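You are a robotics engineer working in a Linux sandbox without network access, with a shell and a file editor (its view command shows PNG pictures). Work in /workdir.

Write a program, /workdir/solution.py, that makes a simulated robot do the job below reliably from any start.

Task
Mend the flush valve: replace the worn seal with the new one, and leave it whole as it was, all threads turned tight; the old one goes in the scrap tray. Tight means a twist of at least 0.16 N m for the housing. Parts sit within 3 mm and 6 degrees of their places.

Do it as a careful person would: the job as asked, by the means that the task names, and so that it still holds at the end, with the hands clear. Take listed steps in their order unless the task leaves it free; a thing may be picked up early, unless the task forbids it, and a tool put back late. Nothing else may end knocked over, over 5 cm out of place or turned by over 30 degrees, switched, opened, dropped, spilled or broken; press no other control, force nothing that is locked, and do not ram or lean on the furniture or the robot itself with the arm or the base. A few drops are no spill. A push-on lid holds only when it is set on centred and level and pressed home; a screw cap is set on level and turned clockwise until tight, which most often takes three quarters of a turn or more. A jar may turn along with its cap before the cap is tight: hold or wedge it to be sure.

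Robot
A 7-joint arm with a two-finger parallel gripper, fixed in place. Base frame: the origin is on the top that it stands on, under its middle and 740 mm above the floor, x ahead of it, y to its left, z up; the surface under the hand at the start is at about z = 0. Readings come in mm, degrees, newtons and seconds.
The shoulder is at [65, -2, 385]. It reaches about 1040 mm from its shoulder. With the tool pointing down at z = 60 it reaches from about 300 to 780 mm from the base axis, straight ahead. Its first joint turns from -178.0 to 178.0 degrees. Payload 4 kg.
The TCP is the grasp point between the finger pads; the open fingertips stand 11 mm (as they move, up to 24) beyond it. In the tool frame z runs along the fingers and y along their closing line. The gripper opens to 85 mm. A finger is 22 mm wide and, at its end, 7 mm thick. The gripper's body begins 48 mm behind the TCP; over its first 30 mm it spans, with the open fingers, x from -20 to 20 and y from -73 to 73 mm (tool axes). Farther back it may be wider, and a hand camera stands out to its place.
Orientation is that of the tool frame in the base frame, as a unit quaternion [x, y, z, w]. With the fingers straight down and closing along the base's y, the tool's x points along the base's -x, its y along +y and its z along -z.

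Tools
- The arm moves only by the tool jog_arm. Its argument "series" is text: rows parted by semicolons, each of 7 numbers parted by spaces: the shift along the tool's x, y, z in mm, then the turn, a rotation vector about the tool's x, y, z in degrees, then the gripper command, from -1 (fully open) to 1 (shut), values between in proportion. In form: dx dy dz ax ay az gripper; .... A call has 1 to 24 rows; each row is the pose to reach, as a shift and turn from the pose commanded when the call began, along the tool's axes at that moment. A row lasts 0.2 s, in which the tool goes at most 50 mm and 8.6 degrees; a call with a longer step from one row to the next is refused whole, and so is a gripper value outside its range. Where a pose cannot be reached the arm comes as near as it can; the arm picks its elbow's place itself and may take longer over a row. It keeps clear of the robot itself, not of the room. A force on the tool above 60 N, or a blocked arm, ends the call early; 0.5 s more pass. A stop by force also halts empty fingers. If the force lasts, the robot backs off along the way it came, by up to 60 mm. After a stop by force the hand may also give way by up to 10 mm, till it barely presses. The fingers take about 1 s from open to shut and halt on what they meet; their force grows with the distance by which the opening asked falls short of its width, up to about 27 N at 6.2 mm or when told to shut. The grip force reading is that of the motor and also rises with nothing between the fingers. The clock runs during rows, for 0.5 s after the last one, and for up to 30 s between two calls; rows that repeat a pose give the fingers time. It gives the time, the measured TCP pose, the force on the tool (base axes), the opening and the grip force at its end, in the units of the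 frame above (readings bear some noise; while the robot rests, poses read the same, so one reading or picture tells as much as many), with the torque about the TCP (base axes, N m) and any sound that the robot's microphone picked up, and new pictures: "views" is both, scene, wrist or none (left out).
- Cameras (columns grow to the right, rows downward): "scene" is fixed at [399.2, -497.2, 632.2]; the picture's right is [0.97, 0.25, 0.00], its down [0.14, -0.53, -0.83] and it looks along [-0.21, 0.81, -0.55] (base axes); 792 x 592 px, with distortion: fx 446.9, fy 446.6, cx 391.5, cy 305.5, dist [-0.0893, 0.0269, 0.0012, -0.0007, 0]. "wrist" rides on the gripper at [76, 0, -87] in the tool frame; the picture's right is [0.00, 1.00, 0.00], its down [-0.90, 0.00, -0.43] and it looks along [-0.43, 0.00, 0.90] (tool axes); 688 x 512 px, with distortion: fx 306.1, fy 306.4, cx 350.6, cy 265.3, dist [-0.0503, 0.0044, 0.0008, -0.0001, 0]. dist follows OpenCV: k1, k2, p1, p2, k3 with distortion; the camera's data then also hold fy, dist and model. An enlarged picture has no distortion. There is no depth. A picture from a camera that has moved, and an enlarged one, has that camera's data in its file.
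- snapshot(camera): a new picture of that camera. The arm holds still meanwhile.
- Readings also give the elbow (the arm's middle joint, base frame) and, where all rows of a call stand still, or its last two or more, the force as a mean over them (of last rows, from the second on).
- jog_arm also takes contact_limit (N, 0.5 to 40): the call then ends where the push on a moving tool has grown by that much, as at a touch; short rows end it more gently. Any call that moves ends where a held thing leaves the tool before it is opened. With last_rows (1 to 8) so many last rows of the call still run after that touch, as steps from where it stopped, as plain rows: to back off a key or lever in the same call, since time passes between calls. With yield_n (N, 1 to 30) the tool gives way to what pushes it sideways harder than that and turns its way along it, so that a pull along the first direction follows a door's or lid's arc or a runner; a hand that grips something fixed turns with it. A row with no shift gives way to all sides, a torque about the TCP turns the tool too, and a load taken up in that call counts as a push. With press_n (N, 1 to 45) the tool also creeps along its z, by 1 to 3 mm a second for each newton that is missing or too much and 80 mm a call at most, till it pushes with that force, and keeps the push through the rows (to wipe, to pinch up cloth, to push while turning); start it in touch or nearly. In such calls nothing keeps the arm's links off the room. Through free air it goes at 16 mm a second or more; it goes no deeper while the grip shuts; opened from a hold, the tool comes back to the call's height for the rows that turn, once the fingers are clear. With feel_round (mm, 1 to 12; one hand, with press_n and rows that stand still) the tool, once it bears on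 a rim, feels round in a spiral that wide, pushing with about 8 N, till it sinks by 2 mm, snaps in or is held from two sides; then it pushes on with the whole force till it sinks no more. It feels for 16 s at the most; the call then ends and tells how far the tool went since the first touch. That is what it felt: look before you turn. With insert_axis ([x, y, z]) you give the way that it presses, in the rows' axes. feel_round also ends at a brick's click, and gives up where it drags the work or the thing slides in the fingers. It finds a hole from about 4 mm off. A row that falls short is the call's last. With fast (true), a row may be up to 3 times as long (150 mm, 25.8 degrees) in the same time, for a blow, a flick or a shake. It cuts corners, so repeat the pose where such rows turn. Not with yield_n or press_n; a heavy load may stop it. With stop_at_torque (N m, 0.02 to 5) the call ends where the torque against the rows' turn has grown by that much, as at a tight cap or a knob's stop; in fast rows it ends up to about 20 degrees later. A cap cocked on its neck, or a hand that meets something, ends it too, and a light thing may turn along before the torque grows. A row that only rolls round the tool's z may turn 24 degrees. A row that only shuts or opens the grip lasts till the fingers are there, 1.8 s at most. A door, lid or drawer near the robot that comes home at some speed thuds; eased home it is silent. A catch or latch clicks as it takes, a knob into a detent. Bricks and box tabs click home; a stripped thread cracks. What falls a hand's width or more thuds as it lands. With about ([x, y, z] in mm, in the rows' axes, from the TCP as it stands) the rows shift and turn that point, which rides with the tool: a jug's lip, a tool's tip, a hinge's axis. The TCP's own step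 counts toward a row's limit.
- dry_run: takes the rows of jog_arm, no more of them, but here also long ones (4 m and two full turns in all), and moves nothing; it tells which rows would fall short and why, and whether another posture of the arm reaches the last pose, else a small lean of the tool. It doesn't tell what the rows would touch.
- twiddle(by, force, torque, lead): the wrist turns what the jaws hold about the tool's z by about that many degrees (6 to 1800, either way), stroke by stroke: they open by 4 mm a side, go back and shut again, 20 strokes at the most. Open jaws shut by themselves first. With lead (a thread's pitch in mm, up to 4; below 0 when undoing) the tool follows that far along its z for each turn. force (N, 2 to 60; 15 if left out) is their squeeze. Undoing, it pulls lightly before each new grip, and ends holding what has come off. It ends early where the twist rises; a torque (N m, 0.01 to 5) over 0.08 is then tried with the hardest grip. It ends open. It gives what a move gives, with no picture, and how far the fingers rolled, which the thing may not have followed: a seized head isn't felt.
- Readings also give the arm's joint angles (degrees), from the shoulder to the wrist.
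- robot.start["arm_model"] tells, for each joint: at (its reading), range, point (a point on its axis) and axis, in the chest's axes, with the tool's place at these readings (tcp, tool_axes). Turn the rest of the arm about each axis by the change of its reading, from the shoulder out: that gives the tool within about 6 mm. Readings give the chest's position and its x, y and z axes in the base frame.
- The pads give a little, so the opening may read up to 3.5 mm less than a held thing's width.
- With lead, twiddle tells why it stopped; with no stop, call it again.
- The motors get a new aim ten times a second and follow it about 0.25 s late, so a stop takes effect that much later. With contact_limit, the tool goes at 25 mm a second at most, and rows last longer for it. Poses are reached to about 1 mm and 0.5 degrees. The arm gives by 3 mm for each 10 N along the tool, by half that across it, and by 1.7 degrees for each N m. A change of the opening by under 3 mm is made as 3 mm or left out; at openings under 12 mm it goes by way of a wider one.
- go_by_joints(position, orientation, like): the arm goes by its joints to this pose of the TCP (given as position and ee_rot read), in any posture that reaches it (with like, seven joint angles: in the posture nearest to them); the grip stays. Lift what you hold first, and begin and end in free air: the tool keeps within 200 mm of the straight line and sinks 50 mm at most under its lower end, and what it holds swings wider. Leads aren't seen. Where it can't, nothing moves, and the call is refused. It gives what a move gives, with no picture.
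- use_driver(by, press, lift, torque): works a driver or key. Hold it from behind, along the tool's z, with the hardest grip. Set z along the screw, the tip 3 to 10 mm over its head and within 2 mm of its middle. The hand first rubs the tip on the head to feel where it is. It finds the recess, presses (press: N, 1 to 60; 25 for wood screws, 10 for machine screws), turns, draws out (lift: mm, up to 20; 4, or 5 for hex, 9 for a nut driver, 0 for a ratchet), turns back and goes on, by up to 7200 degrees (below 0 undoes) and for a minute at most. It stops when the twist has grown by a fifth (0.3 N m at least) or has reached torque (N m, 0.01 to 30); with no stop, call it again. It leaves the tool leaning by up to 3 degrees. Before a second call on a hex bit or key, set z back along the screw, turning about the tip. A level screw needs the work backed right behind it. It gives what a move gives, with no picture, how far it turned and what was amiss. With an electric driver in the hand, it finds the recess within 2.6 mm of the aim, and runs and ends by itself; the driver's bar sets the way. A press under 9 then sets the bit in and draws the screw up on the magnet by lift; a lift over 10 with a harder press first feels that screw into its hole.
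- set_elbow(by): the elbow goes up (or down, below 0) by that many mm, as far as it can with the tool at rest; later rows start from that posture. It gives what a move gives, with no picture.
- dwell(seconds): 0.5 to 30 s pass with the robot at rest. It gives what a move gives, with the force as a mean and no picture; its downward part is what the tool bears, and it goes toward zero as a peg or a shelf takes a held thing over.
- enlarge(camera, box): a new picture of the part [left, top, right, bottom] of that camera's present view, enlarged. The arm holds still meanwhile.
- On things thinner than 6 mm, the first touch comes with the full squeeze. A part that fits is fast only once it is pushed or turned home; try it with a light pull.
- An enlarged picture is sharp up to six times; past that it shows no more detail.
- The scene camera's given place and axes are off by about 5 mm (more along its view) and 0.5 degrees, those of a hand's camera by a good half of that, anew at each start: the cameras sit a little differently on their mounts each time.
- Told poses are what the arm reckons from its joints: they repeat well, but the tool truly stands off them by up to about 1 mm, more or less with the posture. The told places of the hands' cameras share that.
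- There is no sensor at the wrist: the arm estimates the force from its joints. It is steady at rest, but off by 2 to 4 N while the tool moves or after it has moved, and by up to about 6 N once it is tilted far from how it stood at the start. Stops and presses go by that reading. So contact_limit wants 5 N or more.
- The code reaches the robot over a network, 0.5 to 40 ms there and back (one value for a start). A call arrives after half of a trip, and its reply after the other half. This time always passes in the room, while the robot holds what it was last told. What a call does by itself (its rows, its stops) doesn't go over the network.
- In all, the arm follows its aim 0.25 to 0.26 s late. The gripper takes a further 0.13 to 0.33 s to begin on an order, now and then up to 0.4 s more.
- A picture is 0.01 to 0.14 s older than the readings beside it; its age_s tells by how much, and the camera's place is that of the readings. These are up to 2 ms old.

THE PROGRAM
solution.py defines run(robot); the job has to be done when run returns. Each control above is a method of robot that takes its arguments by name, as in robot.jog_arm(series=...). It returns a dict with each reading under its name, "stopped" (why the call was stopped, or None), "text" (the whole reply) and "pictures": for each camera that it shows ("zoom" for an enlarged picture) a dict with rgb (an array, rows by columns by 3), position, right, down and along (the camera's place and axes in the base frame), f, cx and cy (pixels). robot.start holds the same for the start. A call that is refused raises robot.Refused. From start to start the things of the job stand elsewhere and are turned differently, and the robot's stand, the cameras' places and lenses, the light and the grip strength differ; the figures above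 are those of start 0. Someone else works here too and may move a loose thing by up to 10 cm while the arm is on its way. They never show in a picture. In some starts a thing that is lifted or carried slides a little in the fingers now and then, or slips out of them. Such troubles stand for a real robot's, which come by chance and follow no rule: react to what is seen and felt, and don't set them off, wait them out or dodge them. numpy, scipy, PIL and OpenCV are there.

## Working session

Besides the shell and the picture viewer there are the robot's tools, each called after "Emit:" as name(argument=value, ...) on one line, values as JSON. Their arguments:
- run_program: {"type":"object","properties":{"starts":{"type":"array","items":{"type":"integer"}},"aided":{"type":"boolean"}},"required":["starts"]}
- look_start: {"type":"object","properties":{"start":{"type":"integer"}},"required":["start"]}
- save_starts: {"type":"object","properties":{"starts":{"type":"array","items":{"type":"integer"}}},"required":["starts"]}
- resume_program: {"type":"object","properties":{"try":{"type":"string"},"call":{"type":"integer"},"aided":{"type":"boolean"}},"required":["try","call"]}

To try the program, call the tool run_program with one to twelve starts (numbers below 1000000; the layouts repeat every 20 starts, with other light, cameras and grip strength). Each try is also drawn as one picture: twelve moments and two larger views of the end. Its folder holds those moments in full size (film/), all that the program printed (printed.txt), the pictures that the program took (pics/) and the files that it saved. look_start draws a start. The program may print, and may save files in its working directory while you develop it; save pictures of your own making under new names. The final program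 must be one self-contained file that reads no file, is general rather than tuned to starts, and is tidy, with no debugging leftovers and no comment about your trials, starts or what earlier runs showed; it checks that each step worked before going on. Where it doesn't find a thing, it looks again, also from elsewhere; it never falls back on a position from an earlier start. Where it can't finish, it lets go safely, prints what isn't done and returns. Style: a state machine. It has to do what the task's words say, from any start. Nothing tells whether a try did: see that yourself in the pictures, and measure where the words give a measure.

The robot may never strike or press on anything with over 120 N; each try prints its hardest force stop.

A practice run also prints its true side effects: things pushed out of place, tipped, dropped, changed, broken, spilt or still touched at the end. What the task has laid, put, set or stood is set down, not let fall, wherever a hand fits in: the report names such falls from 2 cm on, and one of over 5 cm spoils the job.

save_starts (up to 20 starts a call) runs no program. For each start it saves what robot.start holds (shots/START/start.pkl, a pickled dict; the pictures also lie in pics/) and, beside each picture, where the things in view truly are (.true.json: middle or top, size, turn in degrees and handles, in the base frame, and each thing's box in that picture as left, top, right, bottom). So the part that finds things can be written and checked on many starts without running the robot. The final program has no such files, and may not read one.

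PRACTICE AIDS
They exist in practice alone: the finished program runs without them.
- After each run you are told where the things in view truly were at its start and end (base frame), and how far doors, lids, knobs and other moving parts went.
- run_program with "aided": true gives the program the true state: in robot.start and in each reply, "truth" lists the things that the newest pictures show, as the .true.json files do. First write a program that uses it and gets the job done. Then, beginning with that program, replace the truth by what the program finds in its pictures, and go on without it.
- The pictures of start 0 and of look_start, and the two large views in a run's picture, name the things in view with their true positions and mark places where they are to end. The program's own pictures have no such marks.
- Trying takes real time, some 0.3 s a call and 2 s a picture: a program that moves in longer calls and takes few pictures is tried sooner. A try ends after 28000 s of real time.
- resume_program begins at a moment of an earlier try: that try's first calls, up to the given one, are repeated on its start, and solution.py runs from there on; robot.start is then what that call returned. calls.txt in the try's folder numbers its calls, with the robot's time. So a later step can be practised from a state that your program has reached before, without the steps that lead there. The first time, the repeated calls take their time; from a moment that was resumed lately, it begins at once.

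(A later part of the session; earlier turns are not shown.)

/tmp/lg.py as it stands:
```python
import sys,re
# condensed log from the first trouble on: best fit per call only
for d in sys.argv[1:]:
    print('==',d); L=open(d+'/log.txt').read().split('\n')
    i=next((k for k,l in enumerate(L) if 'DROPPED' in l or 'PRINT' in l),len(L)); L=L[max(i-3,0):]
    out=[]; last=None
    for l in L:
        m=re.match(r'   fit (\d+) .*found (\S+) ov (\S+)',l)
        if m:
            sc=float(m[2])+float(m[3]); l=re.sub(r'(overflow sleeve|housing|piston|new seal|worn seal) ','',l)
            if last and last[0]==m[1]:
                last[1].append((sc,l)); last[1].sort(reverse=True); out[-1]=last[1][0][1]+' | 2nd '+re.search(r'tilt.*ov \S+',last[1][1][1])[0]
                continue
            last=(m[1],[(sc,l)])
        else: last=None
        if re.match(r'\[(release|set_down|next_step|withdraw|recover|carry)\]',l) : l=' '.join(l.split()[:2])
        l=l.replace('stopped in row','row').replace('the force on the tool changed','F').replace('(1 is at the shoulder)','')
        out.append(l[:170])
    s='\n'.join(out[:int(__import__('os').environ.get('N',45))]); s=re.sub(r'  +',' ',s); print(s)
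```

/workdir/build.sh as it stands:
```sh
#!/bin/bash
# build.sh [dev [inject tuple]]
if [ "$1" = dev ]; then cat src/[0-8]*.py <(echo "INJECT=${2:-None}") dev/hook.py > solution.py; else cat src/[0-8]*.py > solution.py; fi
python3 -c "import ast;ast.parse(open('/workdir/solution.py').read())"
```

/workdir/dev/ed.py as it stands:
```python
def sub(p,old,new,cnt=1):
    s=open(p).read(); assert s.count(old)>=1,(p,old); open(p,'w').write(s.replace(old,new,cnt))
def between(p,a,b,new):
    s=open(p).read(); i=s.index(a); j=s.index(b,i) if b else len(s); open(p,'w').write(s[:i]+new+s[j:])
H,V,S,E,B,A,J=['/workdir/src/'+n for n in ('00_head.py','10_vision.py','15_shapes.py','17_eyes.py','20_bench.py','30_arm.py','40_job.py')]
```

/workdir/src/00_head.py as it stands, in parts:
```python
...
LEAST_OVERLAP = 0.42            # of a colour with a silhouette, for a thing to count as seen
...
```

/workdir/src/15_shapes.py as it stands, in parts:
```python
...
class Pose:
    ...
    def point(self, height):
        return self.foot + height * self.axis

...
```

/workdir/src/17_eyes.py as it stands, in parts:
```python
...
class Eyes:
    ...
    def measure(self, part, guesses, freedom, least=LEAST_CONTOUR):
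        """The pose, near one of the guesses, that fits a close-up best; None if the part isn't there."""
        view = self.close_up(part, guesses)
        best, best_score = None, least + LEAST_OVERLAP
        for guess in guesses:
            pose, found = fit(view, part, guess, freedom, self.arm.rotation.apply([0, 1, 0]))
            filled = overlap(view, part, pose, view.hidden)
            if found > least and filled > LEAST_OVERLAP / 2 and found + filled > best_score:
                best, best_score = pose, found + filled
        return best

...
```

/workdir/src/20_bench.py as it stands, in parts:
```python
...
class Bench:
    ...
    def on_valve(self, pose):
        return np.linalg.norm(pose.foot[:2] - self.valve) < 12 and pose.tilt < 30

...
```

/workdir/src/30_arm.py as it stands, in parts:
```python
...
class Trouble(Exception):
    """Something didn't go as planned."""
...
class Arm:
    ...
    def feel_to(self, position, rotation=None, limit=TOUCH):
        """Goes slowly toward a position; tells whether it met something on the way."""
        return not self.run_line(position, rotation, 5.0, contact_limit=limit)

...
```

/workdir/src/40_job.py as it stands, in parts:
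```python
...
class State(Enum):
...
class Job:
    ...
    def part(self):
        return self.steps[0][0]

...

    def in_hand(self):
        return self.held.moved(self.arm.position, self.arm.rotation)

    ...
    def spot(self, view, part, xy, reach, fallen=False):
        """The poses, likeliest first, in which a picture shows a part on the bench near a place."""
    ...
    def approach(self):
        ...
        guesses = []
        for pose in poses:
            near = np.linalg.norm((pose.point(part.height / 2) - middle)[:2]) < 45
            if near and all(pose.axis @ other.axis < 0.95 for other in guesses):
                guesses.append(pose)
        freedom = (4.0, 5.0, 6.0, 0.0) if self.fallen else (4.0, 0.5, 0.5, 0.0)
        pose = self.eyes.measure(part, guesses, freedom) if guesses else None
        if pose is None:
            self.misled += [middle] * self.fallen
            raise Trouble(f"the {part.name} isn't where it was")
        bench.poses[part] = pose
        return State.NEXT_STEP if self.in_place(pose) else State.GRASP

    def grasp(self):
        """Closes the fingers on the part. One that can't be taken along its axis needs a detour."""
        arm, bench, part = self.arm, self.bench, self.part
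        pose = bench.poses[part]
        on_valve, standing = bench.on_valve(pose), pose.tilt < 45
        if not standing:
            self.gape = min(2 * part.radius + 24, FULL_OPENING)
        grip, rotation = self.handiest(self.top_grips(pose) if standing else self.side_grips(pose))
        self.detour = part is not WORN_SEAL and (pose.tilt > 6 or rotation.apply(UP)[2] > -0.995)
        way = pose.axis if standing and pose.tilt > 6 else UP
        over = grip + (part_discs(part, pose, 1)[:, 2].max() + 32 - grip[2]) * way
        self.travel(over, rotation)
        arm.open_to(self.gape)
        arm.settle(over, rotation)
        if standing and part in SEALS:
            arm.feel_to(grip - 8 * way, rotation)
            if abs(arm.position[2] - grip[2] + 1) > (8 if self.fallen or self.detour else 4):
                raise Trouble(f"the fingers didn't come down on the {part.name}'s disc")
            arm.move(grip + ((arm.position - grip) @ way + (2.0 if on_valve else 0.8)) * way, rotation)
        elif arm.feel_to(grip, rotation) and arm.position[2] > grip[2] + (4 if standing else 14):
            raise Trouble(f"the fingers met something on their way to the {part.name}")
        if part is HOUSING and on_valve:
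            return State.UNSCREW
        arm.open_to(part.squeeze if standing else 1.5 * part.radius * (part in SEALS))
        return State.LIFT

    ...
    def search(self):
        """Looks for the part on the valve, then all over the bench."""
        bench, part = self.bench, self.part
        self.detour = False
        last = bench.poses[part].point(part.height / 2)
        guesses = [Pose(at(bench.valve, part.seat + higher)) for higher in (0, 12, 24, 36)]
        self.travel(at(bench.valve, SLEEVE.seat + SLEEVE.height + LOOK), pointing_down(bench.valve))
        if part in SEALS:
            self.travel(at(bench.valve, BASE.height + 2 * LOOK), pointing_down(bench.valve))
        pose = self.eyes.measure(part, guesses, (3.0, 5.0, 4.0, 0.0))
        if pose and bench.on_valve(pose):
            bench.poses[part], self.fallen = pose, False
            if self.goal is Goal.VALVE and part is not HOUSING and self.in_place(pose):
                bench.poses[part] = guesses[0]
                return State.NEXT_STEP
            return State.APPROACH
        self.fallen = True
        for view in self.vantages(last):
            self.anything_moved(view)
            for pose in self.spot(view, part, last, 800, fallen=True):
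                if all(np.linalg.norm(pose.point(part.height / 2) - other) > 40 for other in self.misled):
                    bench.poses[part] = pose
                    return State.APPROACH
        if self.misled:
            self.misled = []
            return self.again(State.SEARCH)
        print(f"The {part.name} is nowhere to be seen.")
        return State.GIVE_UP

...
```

Emit:
run_program(starts=[12,13,16,3,7,10,15,18])

```text
start 12: the program ran to its end; ended at 298 s after 238 calls; force stops 0; side effects: none; picture: runs/040_start12/film.png
truly, at the start (base frame, mm): new seal middle [715.0, -52.0, 7.0], turned -129.0 degrees; piston middle [550.0, 55.0, 115.0], turned 0.0 degrees; overflow sleeve middle [550.0, 55.0, 174.0], turned 0.0 degrees; housing middle [550.0, 55.0, 90.0], turned 0.0 degrees; worn seal middle [550.0, 55.0, 49.0], turned 0.0 degrees; scrap top [865.0, 57.0, 4.0], turned -22.0 degrees
truly, at the end (base frame, mm): new seal middle [550.0, 55.0, 49.0], turned -127.0 degrees; piston middle [480.0, -59.0, 69.0], turned 0.0 degrees; blue float middle [481.0, -59.0, 57.0], turned 0.0 degrees; green float middle [481.0, -59.0, 80.0], turned 0.0 degrees; overflow sleeve middle [420.0, 49.0, 25.0], turned 1.0 degrees; housing middle [670.0, 131.0, 60.0], turned -170.0 degrees; worn seal middle [865.0, 57.0, 11.0], turned 14.0 degrees; scrap top [865.0, 58.0, 4.0], turned -22.0 degrees; leaflet middle [586.0, 359.0, 133.0], turned 11.0 degrees; scrap tray middle [865.0, 58.0, 13.0], turned -22.0 degrees
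grasp: the fingers didn't come down on the new seal's disc
DROPPED new seal [580.1  35.3 111.3]
carry: injected

start 13: the program ran to its end; ended at 403 s after 325 calls; force stops 0; side effects: none; picture: runs/040_start13/film.png
truly, at the start (base frame, mm): new seal middle [439.0, -30.0, 7.0], turned -53.0 degrees; piston middle [450.0, 105.0, 115.0], turned 0.0 degrees; overflow sleeve middle [450.0, 105.0, 174.0], turned 0.0 degrees; housing middle [450.0, 105.0, 90.0], turned 0.0 degrees; worn seal middle [450.0, 105.0, 49.0], turned 0.0 degrees; scrap top [670.0, 80.0, 4.0], turned -95.0 degrees
truly, at the end (base frame, mm): new seal middle [439.0, -30.0, 7.0], turned -53.0 degrees; piston middle [559.0, 9.0, 69.0], turned 0.0 degrees; blue float middle [559.0, 10.0, 57.0], turned 0.0 degrees; green float middle [559.0, 10.0, 80.0], turned 0.0 degrees; overflow sleeve middle [331.0, 150.0, 25.0], turned 0.0 degrees; housing middle [581.0, 171.0, 60.0], turned -170.0 degrees; worn seal middle [549.0, 77.0, 7.0], turned 20.0 degrees; scrap top [670.0, 80.0, 4.0], turned -95.0 degrees; scrap tray middle [670.0, 80.0, 13.0], turned -95.0 degrees; leaflet middle [662.0, 377.0, 133.0], turned -10.0 degrees
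DROPPED worn seal [469.0 101.9 111.6]
carry: injected
grasp: the fingers didn't come down on the worn seal's disc
grasp: the fingers didn't come down on the worn seal's disc
grasp: the fingers didn't come down on the worn seal's disc
grasp: the fingers didn't come down on the worn seal's disc
grasp: the fingers didn't come down on the worn seal's disc
grasp: the fingers didn't come down on the worn seal's disc
grasp: the fingers didn't come down on the worn seal's disc
grasp: the fingers didn't come down on the worn seal's disc
grasp: the fingers didn't come down on the worn seal's disc
grasp: the fingers didn't come down on the worn seal's disc
grasp: the fingers didn't come down on the worn seal's disc
grasp: the fingers didn't come down on the worn seal's disc
Not done: worn seal in the scrap tray

start 16: the program ran to its end; ended at 281 s after 243 calls; force stops 0; side effects: none; picture: runs/040_start16/film.png
truly, at the start (base frame, mm): new seal middle [550.0, -94.0, 7.0], turned -35.0 degrees; piston middle [500.0, 55.0, 115.0], turned 0.0 degrees; overflow sleeve middle [500.0, 55.0, 174.0], turned 0.0 degrees; housing middle [500.0, 55.0, 90.0], turned 0.0 degrees; worn seal middle [500.0, 55.0, 49.0], turned 0.0 degrees; scrap top [709.0, -43.0, 4.0], turned 27.0 degrees; leaflet middle [600.0, 261.0, 133.0], turned -4.0 degrees
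truly, at the end (base frame, mm): new seal middle [499.0, 55.0, 49.0], turned -37.0 degrees; piston middle [629.0, 58.0, 69.0], turned 0.0 degrees; blue float middle [630.0, 58.0, 57.0], turned 0.0 degrees; green float middle [630.0, 58.0, 80.0], turned 0.0 degrees; overflow sleeve middle [371.0, 60.0, 25.0], turned 0.0 degrees; housing middle [410.0, -50.0, 60.0], turned -170.0 degrees; worn seal middle [710.0, -39.0, 11.0], turned -39.0 degrees; scrap top [710.0, -43.0, 4.0], turned 27.0 degrees; leaflet middle [600.0, 261.0, 133.0], turned -4.0 degrees; scrap tray middle [710.0, -43.0, 13.0], turned 27.0 degrees
DROPPED new seal [504.9  37.2 111.0]
carry: injected

start 3: the program ran to its end; ended at 403 s after 336 calls; force stops 0; side effects: fv worn was dropped, not set down; picture: runs/040_start3/film.png
truly, at the start (base frame, mm): new seal middle [733.0, 7.0, 7.0], turned 179.0 degrees; piston middle [400.0, 55.0, 115.0], turned 0.0 degrees; overflow sleeve middle [400.0, 55.0, 174.0], turned 0.0 degrees; housing middle [400.0, 55.0, 90.0], turned 0.0 degrees; worn seal middle [400.0, 55.0, 49.0], turned 0.0 degrees; scrap top [609.0, 136.0, 4.0], turned 174.0 degrees; leaflet middle [454.0, 362.0, 133.0], turned 9.0 degrees; scrap tray middle [609.0, 136.0, 13.0], turned 174.0 degrees
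truly, at the end (base frame, mm): new seal middle [733.0, 7.0, 7.0], turned 179.0 degrees; piston middle [480.0, 159.0, 69.0], turned 0.0 degrees; blue float middle [480.0, 159.0, 57.0], turned 0.0 degrees; green float middle [480.0, 159.0, 80.0], turned 0.0 degrees; overflow sleeve middle [520.0, -1.0, 25.0], turned 0.0 degrees; housing middle [340.0, -70.0, 60.0], turned -170.0 degrees; worn seal middle [521.0, 79.0, 7.0], turned 30.0 degrees; scrap top [609.0, 136.0, 4.0], turned 174.0 degrees; scrap tray middle [609.0, 136.0, 13.0], turned 174.0 degrees; leaflet middle [454.0, 362.0, 133.0], turned 9.0 degrees
DROPPED worn seal [540.2 110.6 151.0]
carry: injected
grasp: the fingers didn't come down on the worn seal's disc
grasp: the fingers didn't come down on the worn seal's disc
grasp: the fingers didn't come down on the worn seal's disc
grasp: the fingers didn't come down on the worn seal's disc
grasp: the fingers didn't come down on the worn seal's disc
grasp: the fingers didn't come down on the worn seal's disc
grasp: the fingers didn't come down on the worn seal's disc
grasp: the fingers didn't come down on the worn seal's disc
grasp: the fingers didn't come down on the worn seal's disc
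grasp: the fingers didn't come down on the worn seal's disc
grasp: the fingers didn't come down on the worn seal's disc
grasp: the fingers didn't come down on the worn seal's disc
Not done: worn seal in the scrap tray

start 7: the program ran to its end; ended at 324 s after 274 calls; force stops 0; side effects: none; picture: runs/040_start7/film.png
truly, at the start (base frame, mm): new seal middle [504.0, -89.0, 7.0], turned -174.0 degrees; piston middle [400.0, 5.0, 115.0], turned 0.0 degrees; overflow sleeve middle [400.0, 5.0, 174.0], turned 0.0 degrees; housing middle [400.0, 5.0, 90.0], turned 0.0 degrees; worn seal middle [400.0, 5.0, 49.0], turned 0.0 degrees; scrap top [624.0, -91.0, 4.0], turned -47.0 degrees; leaflet middle [643.0, 252.0, 133.0], turned -1.0 degrees
truly, at the end (base frame, mm): new seal middle [401.0, 5.0, 49.0], turned 161.0 degrees; piston middle [330.0, -110.0, 69.0], turned 0.0 degrees; blue float middle [330.0, -109.0, 57.0], turned 0.0 degrees; green float middle [330.0, -109.0, 80.0], turned 0.0 degrees; overflow sleeve middle [530.0, 40.0, 25.0], turned 0.0 degrees; housing middle [320.0, 120.0, 60.0], turned -170.0 degrees; worn seal middle [628.0, -98.0, 11.0], turned -10.0 degrees; scrap top [625.0, -91.0, 4.0], turned -47.0 degrees; scrap tray middle [625.0, -91.0, 13.0], turned -47.0 degrees; leaflet middle [643.0, 252.0, 133.0], turned -1.0 degrees
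DROPPED new seal [413.4  -6.5 110.3]
carry: injected
carry: the new seal has shifted in the fingers

start 10: the program ran to its end; ended at 400 s after 328 calls; force stops 0; side effects: fv worn was dropped, not set down; picture: runs/040_start10/film.png
truly, at the start (base frame, mm): new seal middle [401.0, 475.0, 7.0], turned -26.0 degrees; piston middle [244.0, 393.0, 115.0], turned 45.0 degrees; overflow sleeve middle [244.0, 393.0, 174.0], turned 45.0 degrees; housing middle [244.0, 393.0, 90.0], turned 45.0 degrees; scrap top [421.0, 611.0, 4.0], turned 144.0 degrees; leaflet middle [95.0, 640.0, 133.0], turned 31.0 degrees
truly, at the end (base frame, mm): new seal middle [401.0, 475.0, 7.0], turned -26.0 degrees; piston middle [369.0, 340.0, 69.0], turned 45.0 degrees; blue float middle [369.0, 340.0, 57.0], turned 45.0 degrees; green float middle [369.0, 340.0, 80.0], turned 45.0 degrees; overflow sleeve middle [129.0, 331.0, 25.0], turned 45.0 degrees; housing middle [229.0, 251.0, 60.0], turned -125.0 degrees; worn seal middle [362.0, 496.0, 9.0], turned 46.0 degrees; scrap top [421.0, 611.0, 4.0], turned 144.0 degrees; leaflet middle [95.0, 640.0, 133.0], turned 31.0 degrees; scrap tray middle [421.0, 611.0, 13.0], turned 144.0 degrees
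DROPPED worn seal [315.7 479.1 111.7]
carry: injected
grasp: the fingers didn't come down on the worn seal's disc
grasp: the fingers didn't come down on the worn seal's disc
grasp: the fingers didn't come down on the worn seal's disc
grasp: the fingers didn't come down on the worn seal's disc
grasp: the fingers didn't come down on the worn seal's disc
grasp: the fingers didn't come down on the worn seal's disc
grasp: the fingers didn't come down on the worn seal's disc
grasp: the fingers didn't come down on the worn seal's disc
grasp: the fingers didn't come down on the worn seal's disc
grasp: the fingers didn't come down on the worn seal's disc
grasp: the fingers didn't come down on the worn seal's disc
grasp: the fingers didn't come down on the worn seal's disc
Not done: worn seal in the scrap tray

start 15: the program ran to its end; ended at 324 s after 284 calls; force stops 0; side effects: none; picture: runs/040_start15/film.png
truly, at the start (base frame, mm): new seal middle [722.0, 16.0, 7.0], turned -63.0 degrees; piston middle [550.0, 5.0, 115.0], turned 0.0 degrees; overflow sleeve middle [550.0, 5.0, 174.0], turned 0.0 degrees; housing middle [550.0, 5.0, 90.0], turned 0.0 degrees; worn seal middle [550.0, 5.0, 49.0], turned 0.0 degrees; scrap top [761.0, -117.0, 4.0], turned -30.0 degrees; leaflet middle [691.0, 300.0, 133.0], turned -3.0 degrees
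truly, at the end (base frame, mm): new seal middle [550.0, 5.0, 49.0], turned -61.0 degrees; piston middle [630.0, -101.0, 69.0], turned 0.0 degrees; blue float middle [630.0, -100.0, 57.0], turned 0.0 degrees; green float middle [630.0, -100.0, 80.0], turned 0.0 degrees; overflow sleeve middle [420.0, 0.0, 25.0], turned 0.0 degrees; housing middle [461.0, 110.0, 60.0], turned -170.0 degrees; worn seal middle [760.0, -122.0, 11.0], turned -10.0 degrees; scrap top [762.0, -118.0, 4.0], turned -30.0 degrees; scrap tray middle [762.0, -118.0, 13.0], turned -30.0 degrees; leaflet middle [691.0, 300.0, 133.0], turned -3.0 degrees
DROPPED new seal [606.8   7.3 111.0]
carry: injected
carry: the new seal has shifted in the fingers
carry: the new seal has shifted in the fingers

start 18: the program ran to its end; ended at 408 s after 318 calls; force stops 0; side effects: fv worn was dropped, not set down; picture: runs/040_start18/film.png
truly, at the start (base frame, mm): new seal middle [452.0, -16.0, 7.0], turned 164.0 degrees; piston middle [500.0, 105.0, 115.0], turned 0.0 degrees; overflow sleeve middle [500.0, 105.0, 174.0], turned 0.0 degrees; housing middle [500.0, 105.0, 90.0], turned 0.0 degrees; worn seal middle [500.0, 105.0, 49.0], turned 0.0 degrees; scrap top [665.0, 122.0, 4.0], turned -27.0 degrees; scrap tray middle [665.0, 122.0, 13.0], turned -27.0 degrees
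truly, at the end (base frame, mm): new seal middle [452.0, -16.0, 7.0], turned 164.0 degrees; piston middle [419.0, 209.0, 69.0], turned 0.0 degrees; blue float middle [419.0, 209.0, 57.0], turned 0.0 degrees; green float middle [419.0, 209.0, 80.0], turned 0.0 degrees; overflow sleeve middle [370.0, 109.0, 25.0], turned 0.0 degrees; housing middle [599.0, 9.0, 60.0], turned -150.0 degrees; worn seal middle [564.0, 107.0, 19.0], turned 2.0 degrees; scrap top [665.0, 122.0, 4.0], turned -27.0 degrees; scrap tray middle [665.0, 122.0, 13.0], turned -27.0 degrees; leaflet middle [530.0, 389.0, 133.0], turned -2.0 degrees
DROPPED worn seal [594.5 115.2 110.8]
carry: injected
grasp: the fingers didn't come down on the worn seal's disc
grasp: the fingers didn't come down on the worn seal's disc
grasp: the fingers didn't come down on the worn seal's disc
grasp: the fingers didn't come down on the worn seal's disc
grasp: the fingers didn't come down on the worn seal's disc
grasp: the fingers didn't come down on the worn seal's disc
grasp: the fingers didn't come down on the worn seal's disc
grasp: the fingers didn't come down on the worn seal's disc
grasp: the fingers didn't come down on the worn seal's disc
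grasp: the fingers didn't come down on the worn seal's disc
grasp: the fingers didn't come down on the worn seal's disc
grasp: the fingers didn't come down on the worn seal's disc
Not done: worn seal in the scrap tray
```

```bash
cd /workdir; N=26 python3 /tmp/lg.py runs/040_start13 runs/040_start3 runs/040_start18;  N=14 python3 /tmp/lg.py runs/040_start12; grep -h SOUND runs/040_*/log.txt | head -5
```

```text
== runs/040_start13
 ! 127 161.5 [450.6, 104.9, 69.4] row 5: F 30.5
[lift] 129 t=163.6 worn seal [450.4 104.9 71.6] w 18.7 j7 -23.2
[carry] 130
 DROPPED worn seal [469.0 101.9 111.6]
PRINT carry: injected
[recover] 133
[search] 136 t=169.8 worn seal [468.4 101.7 244.5] w 85.2 j7 -19.0
 fit 139 [455.0 105.7 57.8] moved [ 4.6 1.2 -2.7] tilt 4.2 az -176 found 0.64 ov 0.24 | 2nd tilt 0.8 az -79 found 0.63 ov 0.24
[approach] 139 t=176.4 worn seal [449.8 104.7 159.8] w 85.2 j7 -9.8
[grasp] 141 t=177.6 worn seal [455.0 105.7 114.5] w 85.2 j7 -10.8
PRINT grasp: the fingers didn't come down on the worn seal's disc
[recover] 149
[search] 152 t=188.6 worn seal [454.6 105.5 243.8] w 85.2 j7 -7.4
 fit 155 [454.5 105.5 56.9] moved [ 4.1 1.0 -3.6] tilt 3.6 az 178 found 0.66 ov 0.23 | 2nd tilt 1.6 az -94 found 0.61 ov 0.24
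[approach] 155 t=194.8 worn seal [449.7 104.5 160.3] w 85.2 j7 -9.5
[grasp] 157 t=196.2 worn seal [454.6 105.3 115.4] w 85.2 j7 -20.4
PRINT grasp: the fingers didn't come down on the worn seal's disc
[recover] 165
[search] 168 t=207.3 worn seal [455.3 104.9 244.0] w 85.2 j7 -19.9
 fit 171 [454.9 105.6 57.9] moved [ 4.4 1.1 -2.6] tilt 4.1 az -175 found 0.61 ov 0.24 | 2nd tilt 2.1 az -96 found 0.57 ov 0.25
[approach] 171 t=213.7 worn seal [450.2 104.0 159.7] w 85.2 j7 -9.3
[grasp] 173 t=215.0 worn seal [455.1 105.8 115.3] w 85.2 j7 -10.1
PRINT grasp: the fingers didn't come down on the worn seal's disc
[recover] 181
[search] 184 t=226.4 worn seal [453.8 106.3 244.0] w 85.2 j7 -6.9
 fit 187 [454.9 105.5 57.1] moved [ 4.5 1.0 -3.4] tilt 3.7 az 179 found 0.64 ov 0.24 | 2nd tilt 1.8 az -95 found 0.60 ov 0.24
== runs/040_start3
[lift] 141 t=169.4 worn seal [400.3 55.6 71.7] w 18.8 j7 -28.3
[carry] 142
 SOUND 146 heard: thud
 DROPPED worn seal [540.2 110.6 151.0]
PRINT carry: injected
[recover] 146
[search] 149 t=177.8 worn seal [539.7 110.2 244.0] w 85.2 j7 -15.4
 fit 152 [403.0 55.5 50.3] moved [ 2.5 -0.2 1.8] tilt 2.6 az -32 found 0.63 ov 0.24 | 2nd tilt 3.7 az -158 found 0.62 ov 0.23
[approach] 152 t=184.6 worn seal [401.2 56.6 158.9] w 85.2 j7 -20.4
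[grasp] 154 t=185.6 worn seal [402.6 54.9 115.2] w 85.2 j7 -23.4
PRINT grasp: the fingers didn't come down on the worn seal's disc
[recover] 162
[search] 165 t=196.6 worn seal [402.4 54.4 243.5] w 85.2 j7 -14.5
 fit 168 [405.3 56.3 57.5] moved [ 4.8 0.6 -3.0] tilt 4.3 az -164 found 0.65 ov 0.23 | 2nd tilt 2.7 az -8 found 0.57 ov 0.24
[approach] 168 t=202.8 worn seal [400.2 55.4 159.0] w 85.2 j7 -21.6
[grasp] 170 t=203.9 worn seal [405.0 55.8 115.2] w 85.2 j7 -25.1
PRINT grasp: the fingers didn't come down on the worn seal's disc
[recover] 178
[search] 181 t=215.4 worn seal [405.5 57.5 244.4] w 85.2 j7 -14.8
 fit 184 [404.4 56.0 53.4] moved [ 3.9 0.3 -7.1] tilt 1.0 az -154 found 0.60 ov 0.24 | 2nd tilt 2.6 az -2 found 0.58 ov 0.24
[approach] 184 t=221.6 worn seal [399.2 55.4 159.3] w 85.2 j7 -22.5
[grasp] 186 t=222.9 worn seal [405.4 55.7 115.3] w 85.2 j7 -25.7
PRINT grasp: the fingers didn't come down on the worn seal's disc
[recover] 194
[search] 197 t=233.7 worn seal [405.6 56.8 244.1] w 85.2 j7 -15.5
 fit 200 [405.4 56.1 57.5] moved [ 4.9 0.5 -3.0] tilt 4.2 az -163 found 0.65 ov 0.23 | 2nd tilt 2.5 az 21 found 0.54 ov 0.24
== runs/040_start18
 ! 127 162.0 [500.2, 105.3, 69.4] row 5: F 30.5
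[lift] 129 t=164.1 worn seal [500.2 105.4 71.7] w 18.8 j7 -15.1
[carry] 130
 DROPPED worn seal [594.5 115.2 110.8]
PRINT carry: injected
[recover] 133
[search] 136 t=171.2 worn seal [595.3 115.4 244.5] w 85.1 j7 -8.3
 fit 139 [503.6 105.3 53.2] moved [ 3.3 -0.1 4.7] tilt 0.4 az -62 found 0.60 ov 0.24 | 2nd tilt 2.5 az 154 found 0.60 ov 0.23
[approach] 139 t=177.8 worn seal [499.9 104.6 160.1] w 85.1 j7 -12.4
[grasp] 141 t=180.7 worn seal [503.2 105.5 115.5] w 85.1 j7 42.0
PRINT grasp: the fingers didn't come down on the worn seal's disc
[recover] 146
[search] 149 t=189.8 worn seal [504.0 105.4 243.9] w 85.1 j7 49.9
 fit 152 [504.4 106.2 56.6] moved [ 4.1 0.9 -3.9] tilt 3.2 az 168 found 0.65 ov 0.23 | 2nd tilt 1.3 az 114 found 0.62 ov 0.24
[approach] 152 t=197.8 worn seal [500.0 105.6 159.6] w 85.1 j7 -14.9
[grasp] 154 t=198.8 worn seal [504.8 106.4 115.0] w 85.1 j7 -15.5
PRINT grasp: the fingers didn't come down on the worn seal's disc
[recover] 162
[search] 165 t=209.8 worn seal [504.1 104.9 243.9] w 85.1 j7 -12.4
 fit 168 [503.6 105.4 53.1] moved [3.3 0.0 4.6] tilt 1.3 az -92 found 0.63 ov 0.24 | 2nd tilt 2.3 az 149 found 0.62 ov 0.23
[approach] 168 t=216.0 worn seal [499.3 105.7 159.2] w 85.1 j7 -15.3
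[grasp] 170 t=217.4 worn seal [504.4 105.8 115.6] w 85.1 j7 -5.3
PRINT grasp: the fingers didn't come down on the worn seal's disc
[recover] 178
[search] 181 t=228.6 worn seal [503.0 104.7 244.9] w 84.8 j7 -12.5
 fit 184 [503.2 105.2 52.9] moved [ 2.9 -0.1 4.4] tilt 0.7 az -38 found 0.62 ov 0.24 | 2nd tilt 2.8 az 161 found 0.60 ov 0.23
== runs/040_start12
 fit 159 [704.4 -44.2 6.4] moved [-2.6 1.6 -0.1] tilt 0.1 az -0 found 1.00 ov 1.00
[grasp] 159 t=188.5 new seal [711.2 -55.3 57.2] w 85.0 j7 -2.9
 ! 167 196.0 [705.2, -44.3, 23.5] row 5: F 30.4
PRINT grasp: the fingers didn't come down on the new seal's disc
[recover] 167
[search] 170 t=200.8 new seal [703.4 -44.7 243.7] w 85.0 j7 -1.8
 fit 173 [553.9 54.7 54.9] moved [ 3.9 0.2 -5.6] tilt 1.5 az 175 found 0.48 ov 0.00 | 2nd tilt 2.3 az -39 found 0.45 ov 0.00
[approach] 176 t=212.0 new seal [668.4 -42.6 430.0] w 85.0 j7 -2.5
 fit 180 [669.6 -19.6 6.6] moved [-0.1 0.1 0.1] tilt 0.5 az 138 found 0.98 ov 0.98 | 2nd tilt 166.7 az 6 found 0.59 ov 0.93
[grasp] 180 t=217.9 new seal [672.7 -20.3 84.6] w 85.0 j7 113.3
 ! 188 226.2 [669.9, -20.0, 27.3] row 5: F 30.0
[lift] 190 t=228.3 new seal [670.2 -19.6 28.7] w 16.8 j7 112.4
[carry] 191
 fit 194 [668.9 -19.3 88.7] moved [-0.4 -0.1 -0.1] tilt 0.7 az 168 found 0.98 ov 0.97
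   SOUND 146 heard: thud
```

```bash
cd /workdir; cat > /tmp/e.py <<'EOF'
exec(open('/workdir/dev/ed.py').read())
sub(E,'''        best, best_score = None, least + LEAST_OVERLAP
''','''        least_filled = LEAST_OVERLAP / (2 if part.coloured else 1)     # floats slide on their tube
        best, best_score = None, least + LEAST_OVERLAP
''')
sub(E,'''filled > LEAST_OVERLAP / 2 and found + filled''','''filled > least_filled and found + filled''')
sub(J,'''    def in_hand(self):
''','''    def absent(self):
        """The trouble for a part that isn't there. If a search had it there, the next one passes that place by."""
        if self.tries:
            self.misled.append(self.bench.poses[self.part].point(self.part.height / 2))
        return Trouble(f"the {self.part.name} isn't where it was")

    def trusted(self, pose):
        return all(np.linalg.norm(pose.point(self.part.height / 2) - place) > 40 for place in self.misled)

    def in_hand(self):
''')
sub(J,'''            self.misled += [middle] * self.fallen
            raise Trouble(f"the {part.name} isn't where it was")
''','''            raise self.absent()
''')
sub(J,'''            arm.feel_to(grip - 8 * way, rotation)
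            if abs(''','''            if not arm.feel_to(grip - 8 * way, rotation):
                raise self.absent()
            if abs(''')
sub(J,"if pose and bench.on_valve(pose):","if pose and bench.on_valve(pose) and self.trusted(pose):")
sub(J,'''            for pose in self.spot(view, part, last, 800, fallen=True):
                if all(np.linalg.norm(pose.point(part.height / 2) - other) > 40 for other in self.misled):
                    bench.poses[part] = pose
                    return State.APPROACH
''','''            for pose in filter(self.trusted, self.spot(view, part, last, 800, fallen=True)):
                bench.poses[part] = pose
                return State.APPROACH
''')
EOF
python3 /tmp/e.py; ./build.sh dev "(2,[3],(0.05,1.0),'stop')"; N=30 python3 /tmp/lg.py runs/040_start15
```

```text
== runs/040_start15
[lift] 167 t=201.1 new seal [721.1 15.4 28.0] w 18.9 j7 -2.2
[carry] 168
 fit 171 [720.0 15.5 88.5] moved [-0.6 0.1 -0.5] tilt 0.9 az -3 found 0.97 ov 0.98
 DROPPED new seal [606.8 7.3 111.0]
PRINT carry: injected
[recover] 173
[search] 176 t=209.5 new seal [605.9 7.5 244.9] w 85.2 j7 -2.1
 fit 179 [549.6 4.4 48.1] moved [ 0.2 0.1 -0.4] tilt 1.9 az 170 found 0.43 ov 0.00 | 2nd tilt 4.6 az -167 found 0.38 ov 0.00
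[approach] 182 t=220.2 new seal [667.5 7.5 430.7] w 85.2 j7 -1.7
 fit 186 [643.7 9.4 6.4] moved [-0.5 -1.2 -3.5] tilt 0.6 az 72 found 0.96 ov 0.98 | 2nd tilt 176.1 az -103 found 0.79 ov 0.96
[grasp] 186 t=223.6 new seal [643.4 5.8 89.1] w 85.2 j7 46.9
 ! 195 234.4 [643.9, 9.8, 33.9] row 5: F 30.0
[lift] 197 t=237.0 new seal [643.0 9.4 35.7] w 14.0 j7 46.5
[carry] 198
 fit 201 [641.2 10.4 90.7] moved [-1.7 0.2 1.5] tilt 0.4 az 51 found 0.18 ov 0.09
PRINT carry: the new seal has shifted in the fingers
[recover] 201
[carry] 201
[set_down] 206
[release] 211
[approach] 214 t=252.9 new seal [669.9 99.4 58.3] w 85.2 j7 40.9
[approach] 217 t=255.1 new seal [670.9 100.4 79.1] w 85.2 j7 -3.0
 fit 223 [643.4 9.8 6.3] moved [-2.1 -4.1 -7.3] tilt 0.9 az 129 found 0.99 ov 0.98 | 2nd tilt 0.8 az 75 found 0.98 ov 0.98
[grasp] 223 t=261.4 new seal [658.6 18.5 93.9] w 85.2 j7 48.8
 ! 231 270.9 [643.7, 9.6, 34.7] row 4: F 30.4
[lift] 233 t=273.0 new seal [643.6 10.5 36.1] w 14.4 j7 48.2
[carry] 234
 fit 237 [640.8 9.9 89.2] moved [-1.7 0.8 -0.1] tilt 0.5 az 134 found 0.24 ov 0.08
PRINT carry: the new seal has shifted in the fingers
[recover] 237
```

Emit:
run_program(starts=[13,3,10,18,2,4,9,12])

```text
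start 13: the program ran to its end; ended at 240 s after 194 calls; force stops 0; side effects: none; picture: runs/041_start13/film.png
truly, at the start (base frame, mm): new seal middle [439.0, -30.0, 7.0], turned -53.0 degrees; piston middle [450.0, 105.0, 115.0], turned 0.0 degrees; overflow sleeve middle [450.0, 105.0, 174.0], turned 0.0 degrees; housing middle [450.0, 105.0, 90.0], turned 0.0 degrees; worn seal middle [450.0, 105.0, 49.0], turned 0.0 degrees; scrap top [670.0, 80.0, 4.0], turned -95.0 degrees
truly, at the end (base frame, mm): new seal middle [439.0, -30.0, 7.0], turned -53.0 degrees; piston middle [559.0, 20.0, 69.0], turned 0.0 degrees; blue float middle [559.0, 20.0, 57.0], turned 0.0 degrees; green float middle [559.0, 20.0, 80.0], turned 0.0 degrees; overflow sleeve middle [329.0, 150.0, 25.0], turned 1.0 degrees; housing middle [579.0, 170.0, 60.0], turned -112.0 degrees; worn seal middle [627.0, 85.0, 26.0], turned 13.0 degrees; scrap top [666.0, 80.0, 4.0], turned -95.0 degrees; scrap tray middle [666.0, 80.0, 13.0], turned -95.0 degrees; leaflet middle [662.0, 377.0, 133.0], turned -10.0 degrees
DROPPED worn seal [672.7  78.7 130.6]
carry: injected

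start 3: the program ran to its end; ended at 220 s after 182 calls; force stops 0; side effects: none; picture: runs/041_start3/film.png
truly, at the start (base frame, mm): new seal middle [733.0, 7.0, 7.0], turned 179.0 degrees; piston middle [400.0, 55.0, 115.0], turned 0.0 degrees; overflow sleeve middle [400.0, 55.0, 174.0], turned 0.0 degrees; housing middle [400.0, 55.0, 90.0], turned 0.0 degrees; worn seal middle [400.0, 55.0, 49.0], turned 0.0 degrees; scrap top [609.0, 136.0, 4.0], turned 174.0 degrees; leaflet middle [454.0, 362.0, 133.0], turned 9.0 degrees; scrap tray middle [609.0, 136.0, 13.0], turned 174.0 degrees
truly, at the end (base frame, mm): new seal middle [733.0, 7.0, 7.0], turned 179.0 degrees; piston middle [489.0, 150.0, 69.0], turned 0.0 degrees; blue float middle [489.0, 149.0, 57.0], turned 0.0 degrees; green float middle [489.0, 149.0, 80.0], turned 0.0 degrees; overflow sleeve middle [530.0, 39.0, 25.0], turned 0.0 degrees; housing middle [460.0, -70.0, 60.0], turned -147.0 degrees; worn seal middle [611.0, 137.0, 11.0], turned -162.0 degrees; scrap top [611.0, 137.0, 4.0], turned 174.0 degrees; scrap tray middle [611.0, 137.0, 13.0], turned 174.0 degrees; leaflet middle [454.0, 362.0, 133.0], turned 9.0 degrees
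DROPPED worn seal [435.6  69.6 180.0]
carry: injected

start 10: the program ran to its end; ended at 221 s after 184 calls; force stops 0; side effects: none; picture: runs/041_start10/film.png
truly, at the start (base frame, mm): new seal middle [401.0, 475.0, 7.0], turned -26.0 degrees; piston middle [244.0, 393.0, 115.0], turned 45.0 degrees; overflow sleeve middle [244.0, 393.0, 174.0], turned 45.0 degrees; housing middle [244.0, 393.0, 90.0], turned 45.0 degrees; scrap top [421.0, 611.0, 4.0], turned 144.0 degrees; leaflet middle [95.0, 640.0, 133.0], turned 31.0 degrees
truly, at the end (base frame, mm): new seal middle [401.0, 475.0, 7.0], turned -26.0 degrees; piston middle [369.0, 339.0, 69.0], turned 45.0 degrees; blue float middle [369.0, 340.0, 57.0], turned 45.0 degrees; green float middle [369.0, 340.0, 80.0], turned 45.0 degrees; overflow sleeve middle [129.0, 331.0, 25.0], turned 45.0 degrees; housing middle [230.0, 250.0, 60.0], turned -66.0 degrees; worn seal middle [416.0, 610.0, 11.0], turned 32.0 degrees; scrap top [421.0, 611.0, 4.0], turned 144.0 degrees; scrap tray middle [421.0, 611.0, 13.0], turned 144.0 degrees; leaflet middle [95.0, 640.0, 133.0], turned 31.0 degrees
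DROPPED worn seal [374.4 552.2 110.4]
carry: injected
withdraw: the arm didn't get where it was sent

start 18: the program ran to its end; ended at 359 s after 262 calls; force stops 0; side effects: none; picture: runs/041_start18/film.png
truly, at the start (base frame, mm): new seal middle [452.0, -16.0, 7.0], turned 164.0 degrees; piston middle [500.0, 105.0, 115.0], turned 0.0 degrees; overflow sleeve middle [500.0, 105.0, 174.0], turned 0.0 degrees; housing middle [500.0, 105.0, 90.0], turned 0.0 degrees; worn seal middle [500.0, 105.0, 49.0], turned 0.0 degrees; scrap top [665.0, 122.0, 4.0], turned -27.0 degrees; scrap tray middle [665.0, 122.0, 13.0], turned -27.0 degrees
truly, at the end (base frame, mm): new seal middle [452.0, -16.0, 7.0], turned 164.0 degrees; piston middle [419.0, 209.0, 69.0], turned 0.0 degrees; blue float middle [420.0, 209.0, 57.0], turned 0.0 degrees; green float middle [420.0, 209.0, 80.0], turned 0.0 degrees; overflow sleeve middle [370.0, 110.0, 25.0], turned 0.0 degrees; housing middle [600.0, 10.0, 60.0], turned -150.0 degrees; worn seal middle [635.0, 117.0, 11.0], turned 168.0 degrees; scrap top [667.0, 123.0, 4.0], turned -27.0 degrees; scrap tray middle [667.0, 123.0, 13.0], turned -27.0 degrees; leaflet middle [530.0, 389.0, 133.0], turned -2.0 degrees
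DROPPED worn seal [609.9 116.5 111.0]
carry: injected
grasp: the fingers met something on their way to the worn seal
grasp: the fingers met something on their way to the worn seal
grasp: the fingers met something on their way to the worn seal
grasp: the fingers met something on their way to the worn seal
grasp: the fingers met something on their way to the worn seal

start 2: the program ran to its end; ended at 220 s after 180 calls; force stops 0; side effects: none; picture: runs/041_start2/film.png
truly, at the start (base frame, mm): new seal middle [485.0, 87.0, 7.0], turned 132.0 degrees; piston middle [350.0, 55.0, 115.0], turned 0.0 degrees; overflow sleeve middle [350.0, 55.0, 174.0], turned 0.0 degrees; housing middle [350.0, 55.0, 90.0], turned 0.0 degrees; worn seal middle [350.0, 55.0, 49.0], turned 0.0 degrees; scrap top [627.0, 153.0, 4.0], turned -26.0 degrees; leaflet middle [411.0, 368.0, 133.0], turned -7.0 degrees
truly, at the end (base frame, mm): new seal middle [485.0, 87.0, 7.0], turned 132.0 degrees; piston middle [289.0, 169.0, 69.0], turned 0.0 degrees; blue float middle [289.0, 169.0, 57.0], turned 0.0 degrees; green float middle [289.0, 169.0, 80.0], turned 0.0 degrees; overflow sleeve middle [440.0, -40.0, 25.0], turned 0.0 degrees; housing middle [330.0, -91.0, 60.0], turned -170.0 degrees; worn seal middle [634.0, 156.0, 11.0], turned -121.0 degrees; scrap top [628.0, 152.0, 4.0], turned -26.0 degrees; scrap tray middle [628.0, 152.0, 13.0], turned -26.0 degrees; leaflet middle [411.0, 368.0, 133.0], turned -7.0 degrees
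DROPPED worn seal [594.3 139.3 110.6]
carry: injected

start 4: the program ran to its end; ended at 735 s after 530 calls; force stops 0; side effects: none; picture: runs/041_start4/film.png
truly, at the start (base frame, mm): new seal middle [520.0, -129.0, 7.0], turned -93.0 degrees; piston middle [500.0, 5.0, 115.0], turned 0.0 degrees; overflow sleeve middle [500.0, 5.0, 174.0], turned 0.0 degrees; housing middle [500.0, 5.0, 90.0], turned 0.0 degrees; worn seal middle [500.0, 5.0, 49.0], turned 0.0 degrees; scrap top [682.0, 25.0, 4.0], turned -60.0 degrees; leaflet middle [529.0, 313.0, 133.0], turned 6.0 degrees
truly, at the end (base frame, mm): new seal middle [520.0, -129.0, 7.0], turned -93.0 degrees; piston middle [379.0, -111.0, 69.0], turned -9.0 degrees; blue float middle [379.0, -112.0, 57.0], turned -2.0 degrees; green float middle [379.0, -112.0, 80.0], turned -2.0 degrees; overflow sleeve middle [370.0, 9.0, 25.0], turned 0.0 degrees; housing middle [589.0, 112.0, 60.0], turned -169.0 degrees; worn seal middle [588.0, 60.0, 8.0], turned 169.0 degrees; scrap top [687.0, 24.0, 4.0], turned -61.0 degrees; scrap tray middle [687.0, 24.0, 13.0], turned -61.0 degrees; leaflet middle [529.0, 313.0, 133.0], turned 6.0 degrees
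DROPPED worn seal [573.8  12.6 112.7]
carry: injected
lift: the part slipped out of the fingers
lift: the part slipped out of the fingers
verify: the worn seal doesn't sit right in the scrap tray
grasp: the fingers met something on their way to the worn seal
verify: the worn seal doesn't sit right in the scrap tray
grasp: the part slipped out of the fingers
verify: the worn seal doesn't sit right in the scrap tray
verify: the worn seal doesn't sit right in the scrap tray
verify: the worn seal doesn't sit right in the scrap tray
grasp: the part slipped out of the fingers
grasp: the part slipped out of the fingers
grasp: the part slipped out of the fingers
Not done: worn seal in the scrap tray

start 9: the program ran to its end; ended at 399 s after 274 calls; force stops 0; side effects: none; picture: runs/041_start9/film.png
truly, at the start (base frame, mm): new seal middle [606.0, 16.0, 7.0], turned -132.0 degrees; piston middle [500.0, 105.0, 115.0], turned 0.0 degrees; overflow sleeve middle [500.0, 105.0, 174.0], turned 0.0 degrees; housing middle [500.0, 105.0, 90.0], turned 0.0 degrees; worn seal middle [500.0, 105.0, 49.0], turned 0.0 degrees; scrap top [785.0, 15.0, 4.0], turned 129.0 degrees; leaflet middle [688.0, 359.0, 133.0], turned -6.0 degrees
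truly, at the end (base frame, mm): new seal middle [606.0, 16.0, 7.0], turned -132.0 degrees; piston middle [390.0, 31.0, 69.0], turned 2.0 degrees; blue float middle [389.0, 30.0, 57.0], turned 3.0 degrees; green float middle [389.0, 30.0, 80.0], turned 3.0 degrees; overflow sleeve middle [381.0, 150.0, 25.0], turned 0.0 degrees; housing middle [640.0, 151.0, 60.0], turned -170.0 degrees; worn seal middle [539.0, 92.0, 33.0], turned -14.0 degrees; scrap top [787.0, 15.0, 4.0], turned 129.0 degrees; leaflet middle [688.0, 359.0, 133.0], turned -6.0 degrees
carry: the piston has shifted in the fingers
DROPPED worn seal [554.7  87.0 111.7]
carry: injected
approach: the worn seal isn't where it was
approach: the worn seal isn't where it was
verify: the worn seal doesn't sit right in the scrap tray
approach: the worn seal isn't where it was
Not done: worn seal in the scrap tray

start 12: the program ran to its end; ended at 415 s after 314 calls; force stops 0; side effects: none; picture: runs/041_start12/film.png
truly, at the start (base frame, mm): new seal middle [715.0, -52.0, 7.0], turned -129.0 degrees; piston middle [550.0, 55.0, 115.0], turned 0.0 degrees; overflow sleeve middle [550.0, 55.0, 174.0], turned 0.0 degrees; housing middle [550.0, 55.0, 90.0], turned 0.0 degrees; worn seal middle [550.0, 55.0, 49.0], turned 0.0 degrees; scrap top [865.0, 57.0, 4.0], turned -22.0 degrees
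truly, at the end (base frame, mm): new seal middle [715.0, -52.0, 7.0], turned -129.0 degrees; piston middle [480.0, -59.0, 69.0], turned 0.0 degrees; blue float middle [481.0, -59.0, 57.0], turned 0.0 degrees; green float middle [481.0, -59.0, 80.0], turned 0.0 degrees; overflow sleeve middle [421.0, 51.0, 25.0], turned 0.0 degrees; housing middle [669.0, 131.0, 60.0], turned -109.0 degrees; worn seal middle [854.0, 38.0, 11.0], turned -176.0 degrees; scrap top [855.0, 40.0, 4.0], turned -20.0 degrees; scrap tray middle [855.0, 40.0, 13.0], turned -20.0 degrees
DROPPED worn seal [702.6  54.8 115.1]
carry: injected
verify: the worn seal doesn't sit right in the scrap tray
lift: the part slipped out of the fingers
carry: the part slipped out of the fingers
approach: the worn seal isn't where it was
```

```bash
cd /workdir; N=26 python3 /tmp/lg.py runs/041_start13; N=60 python3 /tmp/lg.py runs/041_start4
```

```text
== runs/041_start13
 ! 145 179.9 [450.1, 105.7, 69.3] row 5: F 30.5
[lift] 147 t=182.0 worn seal [450.4 104.2 71.7] w 18.7 j7 -12.8
[carry] 148
 DROPPED worn seal [672.7 78.7 130.6]
PRINT carry: injected
[recover] 152
[search] 155 t=191.0 worn seal [672.2 78.7 243.7] w 85.2 j7 -0.7
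 fit 158 [453.8 105.0 53.3] moved [3.5 0.6 4.8] tilt 0.6 az -90 found 0.58 ov 0.25 | 2nd tilt 2.9 az 168 found 0.57 ov 0.25
[approach] 161 t=201.9 worn seal [666.3 79.1 428.2] w 85.2 j7 -0.8
 fit 166 [622.5 84.4 12.1] moved [ 4.3 -0.7 3.1] tilt 171.5 az 72 found 0.62 ov 0.82 | 2nd tilt 172.6 az -89 found 0.62 ov 0.81
[grasp] 166 t=206.3 worn seal [624.0 86.6 104.3] w 85.2 j7 -13.7
[lift] 177 t=220.8 worn seal [623.3 83.8 26.7] w 35.5 j7 -79.0
[carry] 178
[set_down] 184
 ! 189 234.0 [665.4, 80.0, 26.7] row 16: F 35.3
[release] 189
[verify] 192 t=237.6 worn seal [664.8 79.9 62.4] w 85.2 j7 -1.5
[next_step] 193
[withdraw] 193
cpu 7.508979655

== runs/041_start4
 ! 129 160.2 [499.6, 4.9, 70.0] row 5: F 30.4
[lift] 131 t=162.2 worn seal [499.8 5.1 72.3] w 18.6 j7 -12.9
[carry] 132
 DROPPED worn seal [573.8 12.6 112.7]
PRINT carry: injected
[recover] 135
[search] 138 t=169.1 worn seal [573.5 12.7 244.0] w 85.1 j7 -7.6
 fit 141 [503.0 4.6 51.9] moved [ 3.3 -0.5 3.4] tilt 2.4 az -84 found 0.61 ov 0.25 | 2nd tilt 1.7 az 165 found 0.55 ov 0.25
[approach] 144 t=179.4 worn seal [634.5 14.1 430.4] w 85.1 j7 -5.7
 fit 149 [581.9 17.6 7.9] moved [ 2.6 1.9 -7.2] tilt 171.4 az 180 found 1.00 ov 0.89 | 2nd tilt 171.8 az -179 found 0.98 ov 0.89
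[grasp] 149 t=186.7 worn seal [585.8 20.4 91.6] w 85.1 j7 -122.0
[lift] 161 t=203.3 worn seal [583.0 22.3 35.0] w 36.9 j7 4.1
 ! 162 204.2 [581.9, 17.7, 38.3] row 1: the held thing left the tool; the commanded pose is now the measured one 35.0
PRINT lift: the part slipped out of the fingers
[recover] 162
[search] 166 t=209.7 worn seal [581.7 17.6 244.2] w 85.1 j7 10.3
 fit 169 [500.5 5.3 48.0] moved [ 0.8 0.3 -0.5] tilt 1.8 az 173 found 0.64 ov 0.26 | 2nd tilt 3.4 az 169 found 0.65 ov 0.24
 by joints [8.6, 23.4, 10.8, 75.9, -6.0, 61.4, 4.5] None
[approach] 173 t=222.2 worn seal [642.4 19.9 429.9] w 85.1 j7 4.5
 fit 178 [580.4 18.0 7.7] moved [ 1.1 1.6 -1.3] tilt 171.1 az 178 found 0.99 ov 0.72 | 2nd tilt 169.3 az -171 found 0.91 ov 0.71
[grasp] 178 t=228.9 worn seal [582.1 17.4 86.0] w 85.1 j7 -104.8
[lift] 187 t=245.4 worn seal [581.6 21.9 34.9] w 36.9 j7 21.9
 ! 188 246.3 [581.4, 18.8, 37.3] row 1: the held thing left the tool; the commanded pose is now the measured one 35.0
PRINT lift: the part slipped out of the fingers
[recover] 188
[search] 192 t=251.8 worn seal [581.6 18.3 243.9] w 85.1 j7 23.2
 fit 195 [502.9 4.5 52.5] moved [ 3.1 -0.6 4.0] tilt 2.3 az -100 found 0.62 ov 0.25 | 2nd tilt 1.6 az -131 found 0.58 ov 0.25
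[approach] 198 t=261.8 worn seal [641.9 21.3 429.1] w 85.1 j7 -0.7
 fit 203 [583.2 16.7 7.7] moved [ 2.9 2.1 -4.9] tilt 172.3 az -178 found 0.98 ov 0.89 | 2nd tilt 170.1 az -177 found 0.87 ov 0.87
[grasp] 203 t=268.2 worn seal [584.5 17.9 84.4] w 85.1 j7 -111.7
[lift] 215 t=285.2 worn seal [584.2 21.4 35.1] w 36.1 j7 13.9
[carry] 216
[set_down] 221
[release] 226
[verify] 229 t=298.7 worn seal [678.0 18.9 62.4] w 85.1 j7 -5.3
PRINT verify: the worn seal doesn't sit right in the scrap tray
[recover] 230
[search] 234 t=303.6 worn seal [677.8 18.8 243.7] w 85.1 j7 -3.8
 fit 237 [500.7 5.2 48.2] moved [ 0.9 0.1 -0.3] tilt 2.0 az 173 found 0.65 ov 0.27 | 2nd tilt 2.3 az 153 found 0.54 ov 0.25
[approach] 240 t=313.8 worn seal [670.0 18.6 429.1] w 85.1 j7 -4.2
 fit 245 [583.2 18.2 7.8] moved [-1.4 -1.8 -5.8] tilt 171.1 az 173 found 0.99 ov 0.91 | 2nd tilt 171.3 az -174 found 0.99 ov 0.91
[grasp] 245 t=317.6 worn seal [586.9 18.1 120.3] w 85.1 j7 17.2
 ! 254 331.1 [587.6, 16.5, 44.3] row 4: F 71.4
PRINT grasp: the fingers met something on their way to the worn seal
[recover] 254
[search] 257 t=335.0 worn seal [587.4 17.6 243.7] w 85.1 j7 133.2
 fit 261 [500.5 5.0 47.9] moved [ 0.8 -0.0 -0.6] tilt 2.0 az 176 found 0.62 ov 0.27 | 2nd tilt 1.3 az -154 found 0.61 ov 0.25
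[approach] 264 t=350.0 worn seal [643.3 20.1 430.3] w 85.1 j7 -6.1
 fit 269 [583.0 17.7 8.4] moved [ 1.2 3.8 -8.6] tilt 171.7 az -178 found 1.00 ov 0.89 | 2nd tilt 171.9 az 177 found 0.98 ov 0.89
[grasp] 269 t=355.2 worn seal [587.1 18.5 99.7] w 85.1 j7 -82.9
 ! 278 373.3 [586.2, 16.7, 31.3] row 5: F 71.4
[lift] 279 t=375.5 worn seal [588.1 15.7 34.1] w 35.3 j7 131.4
[carry] 280
[set_down] 286
[release] 291
[verify] 294 t=392.6 worn seal [695.6 18.9 61.6] w 84.7 j7 -10.9
PRINT verify: the worn seal doesn't sit right in the scrap tray
[recover] 295
[search] 299 t=397.8 worn seal [695.8 18.1 244.3] w 84.7 j7 -8.8
 fit 302 [500.5 5.3 48.2] moved [ 0.7 0.3 -0.3] tilt 2.0 az 173 found 0.64 ov 0.27 | 2nd tilt 2.1 az -129 found 0.58 ov 0.25
```

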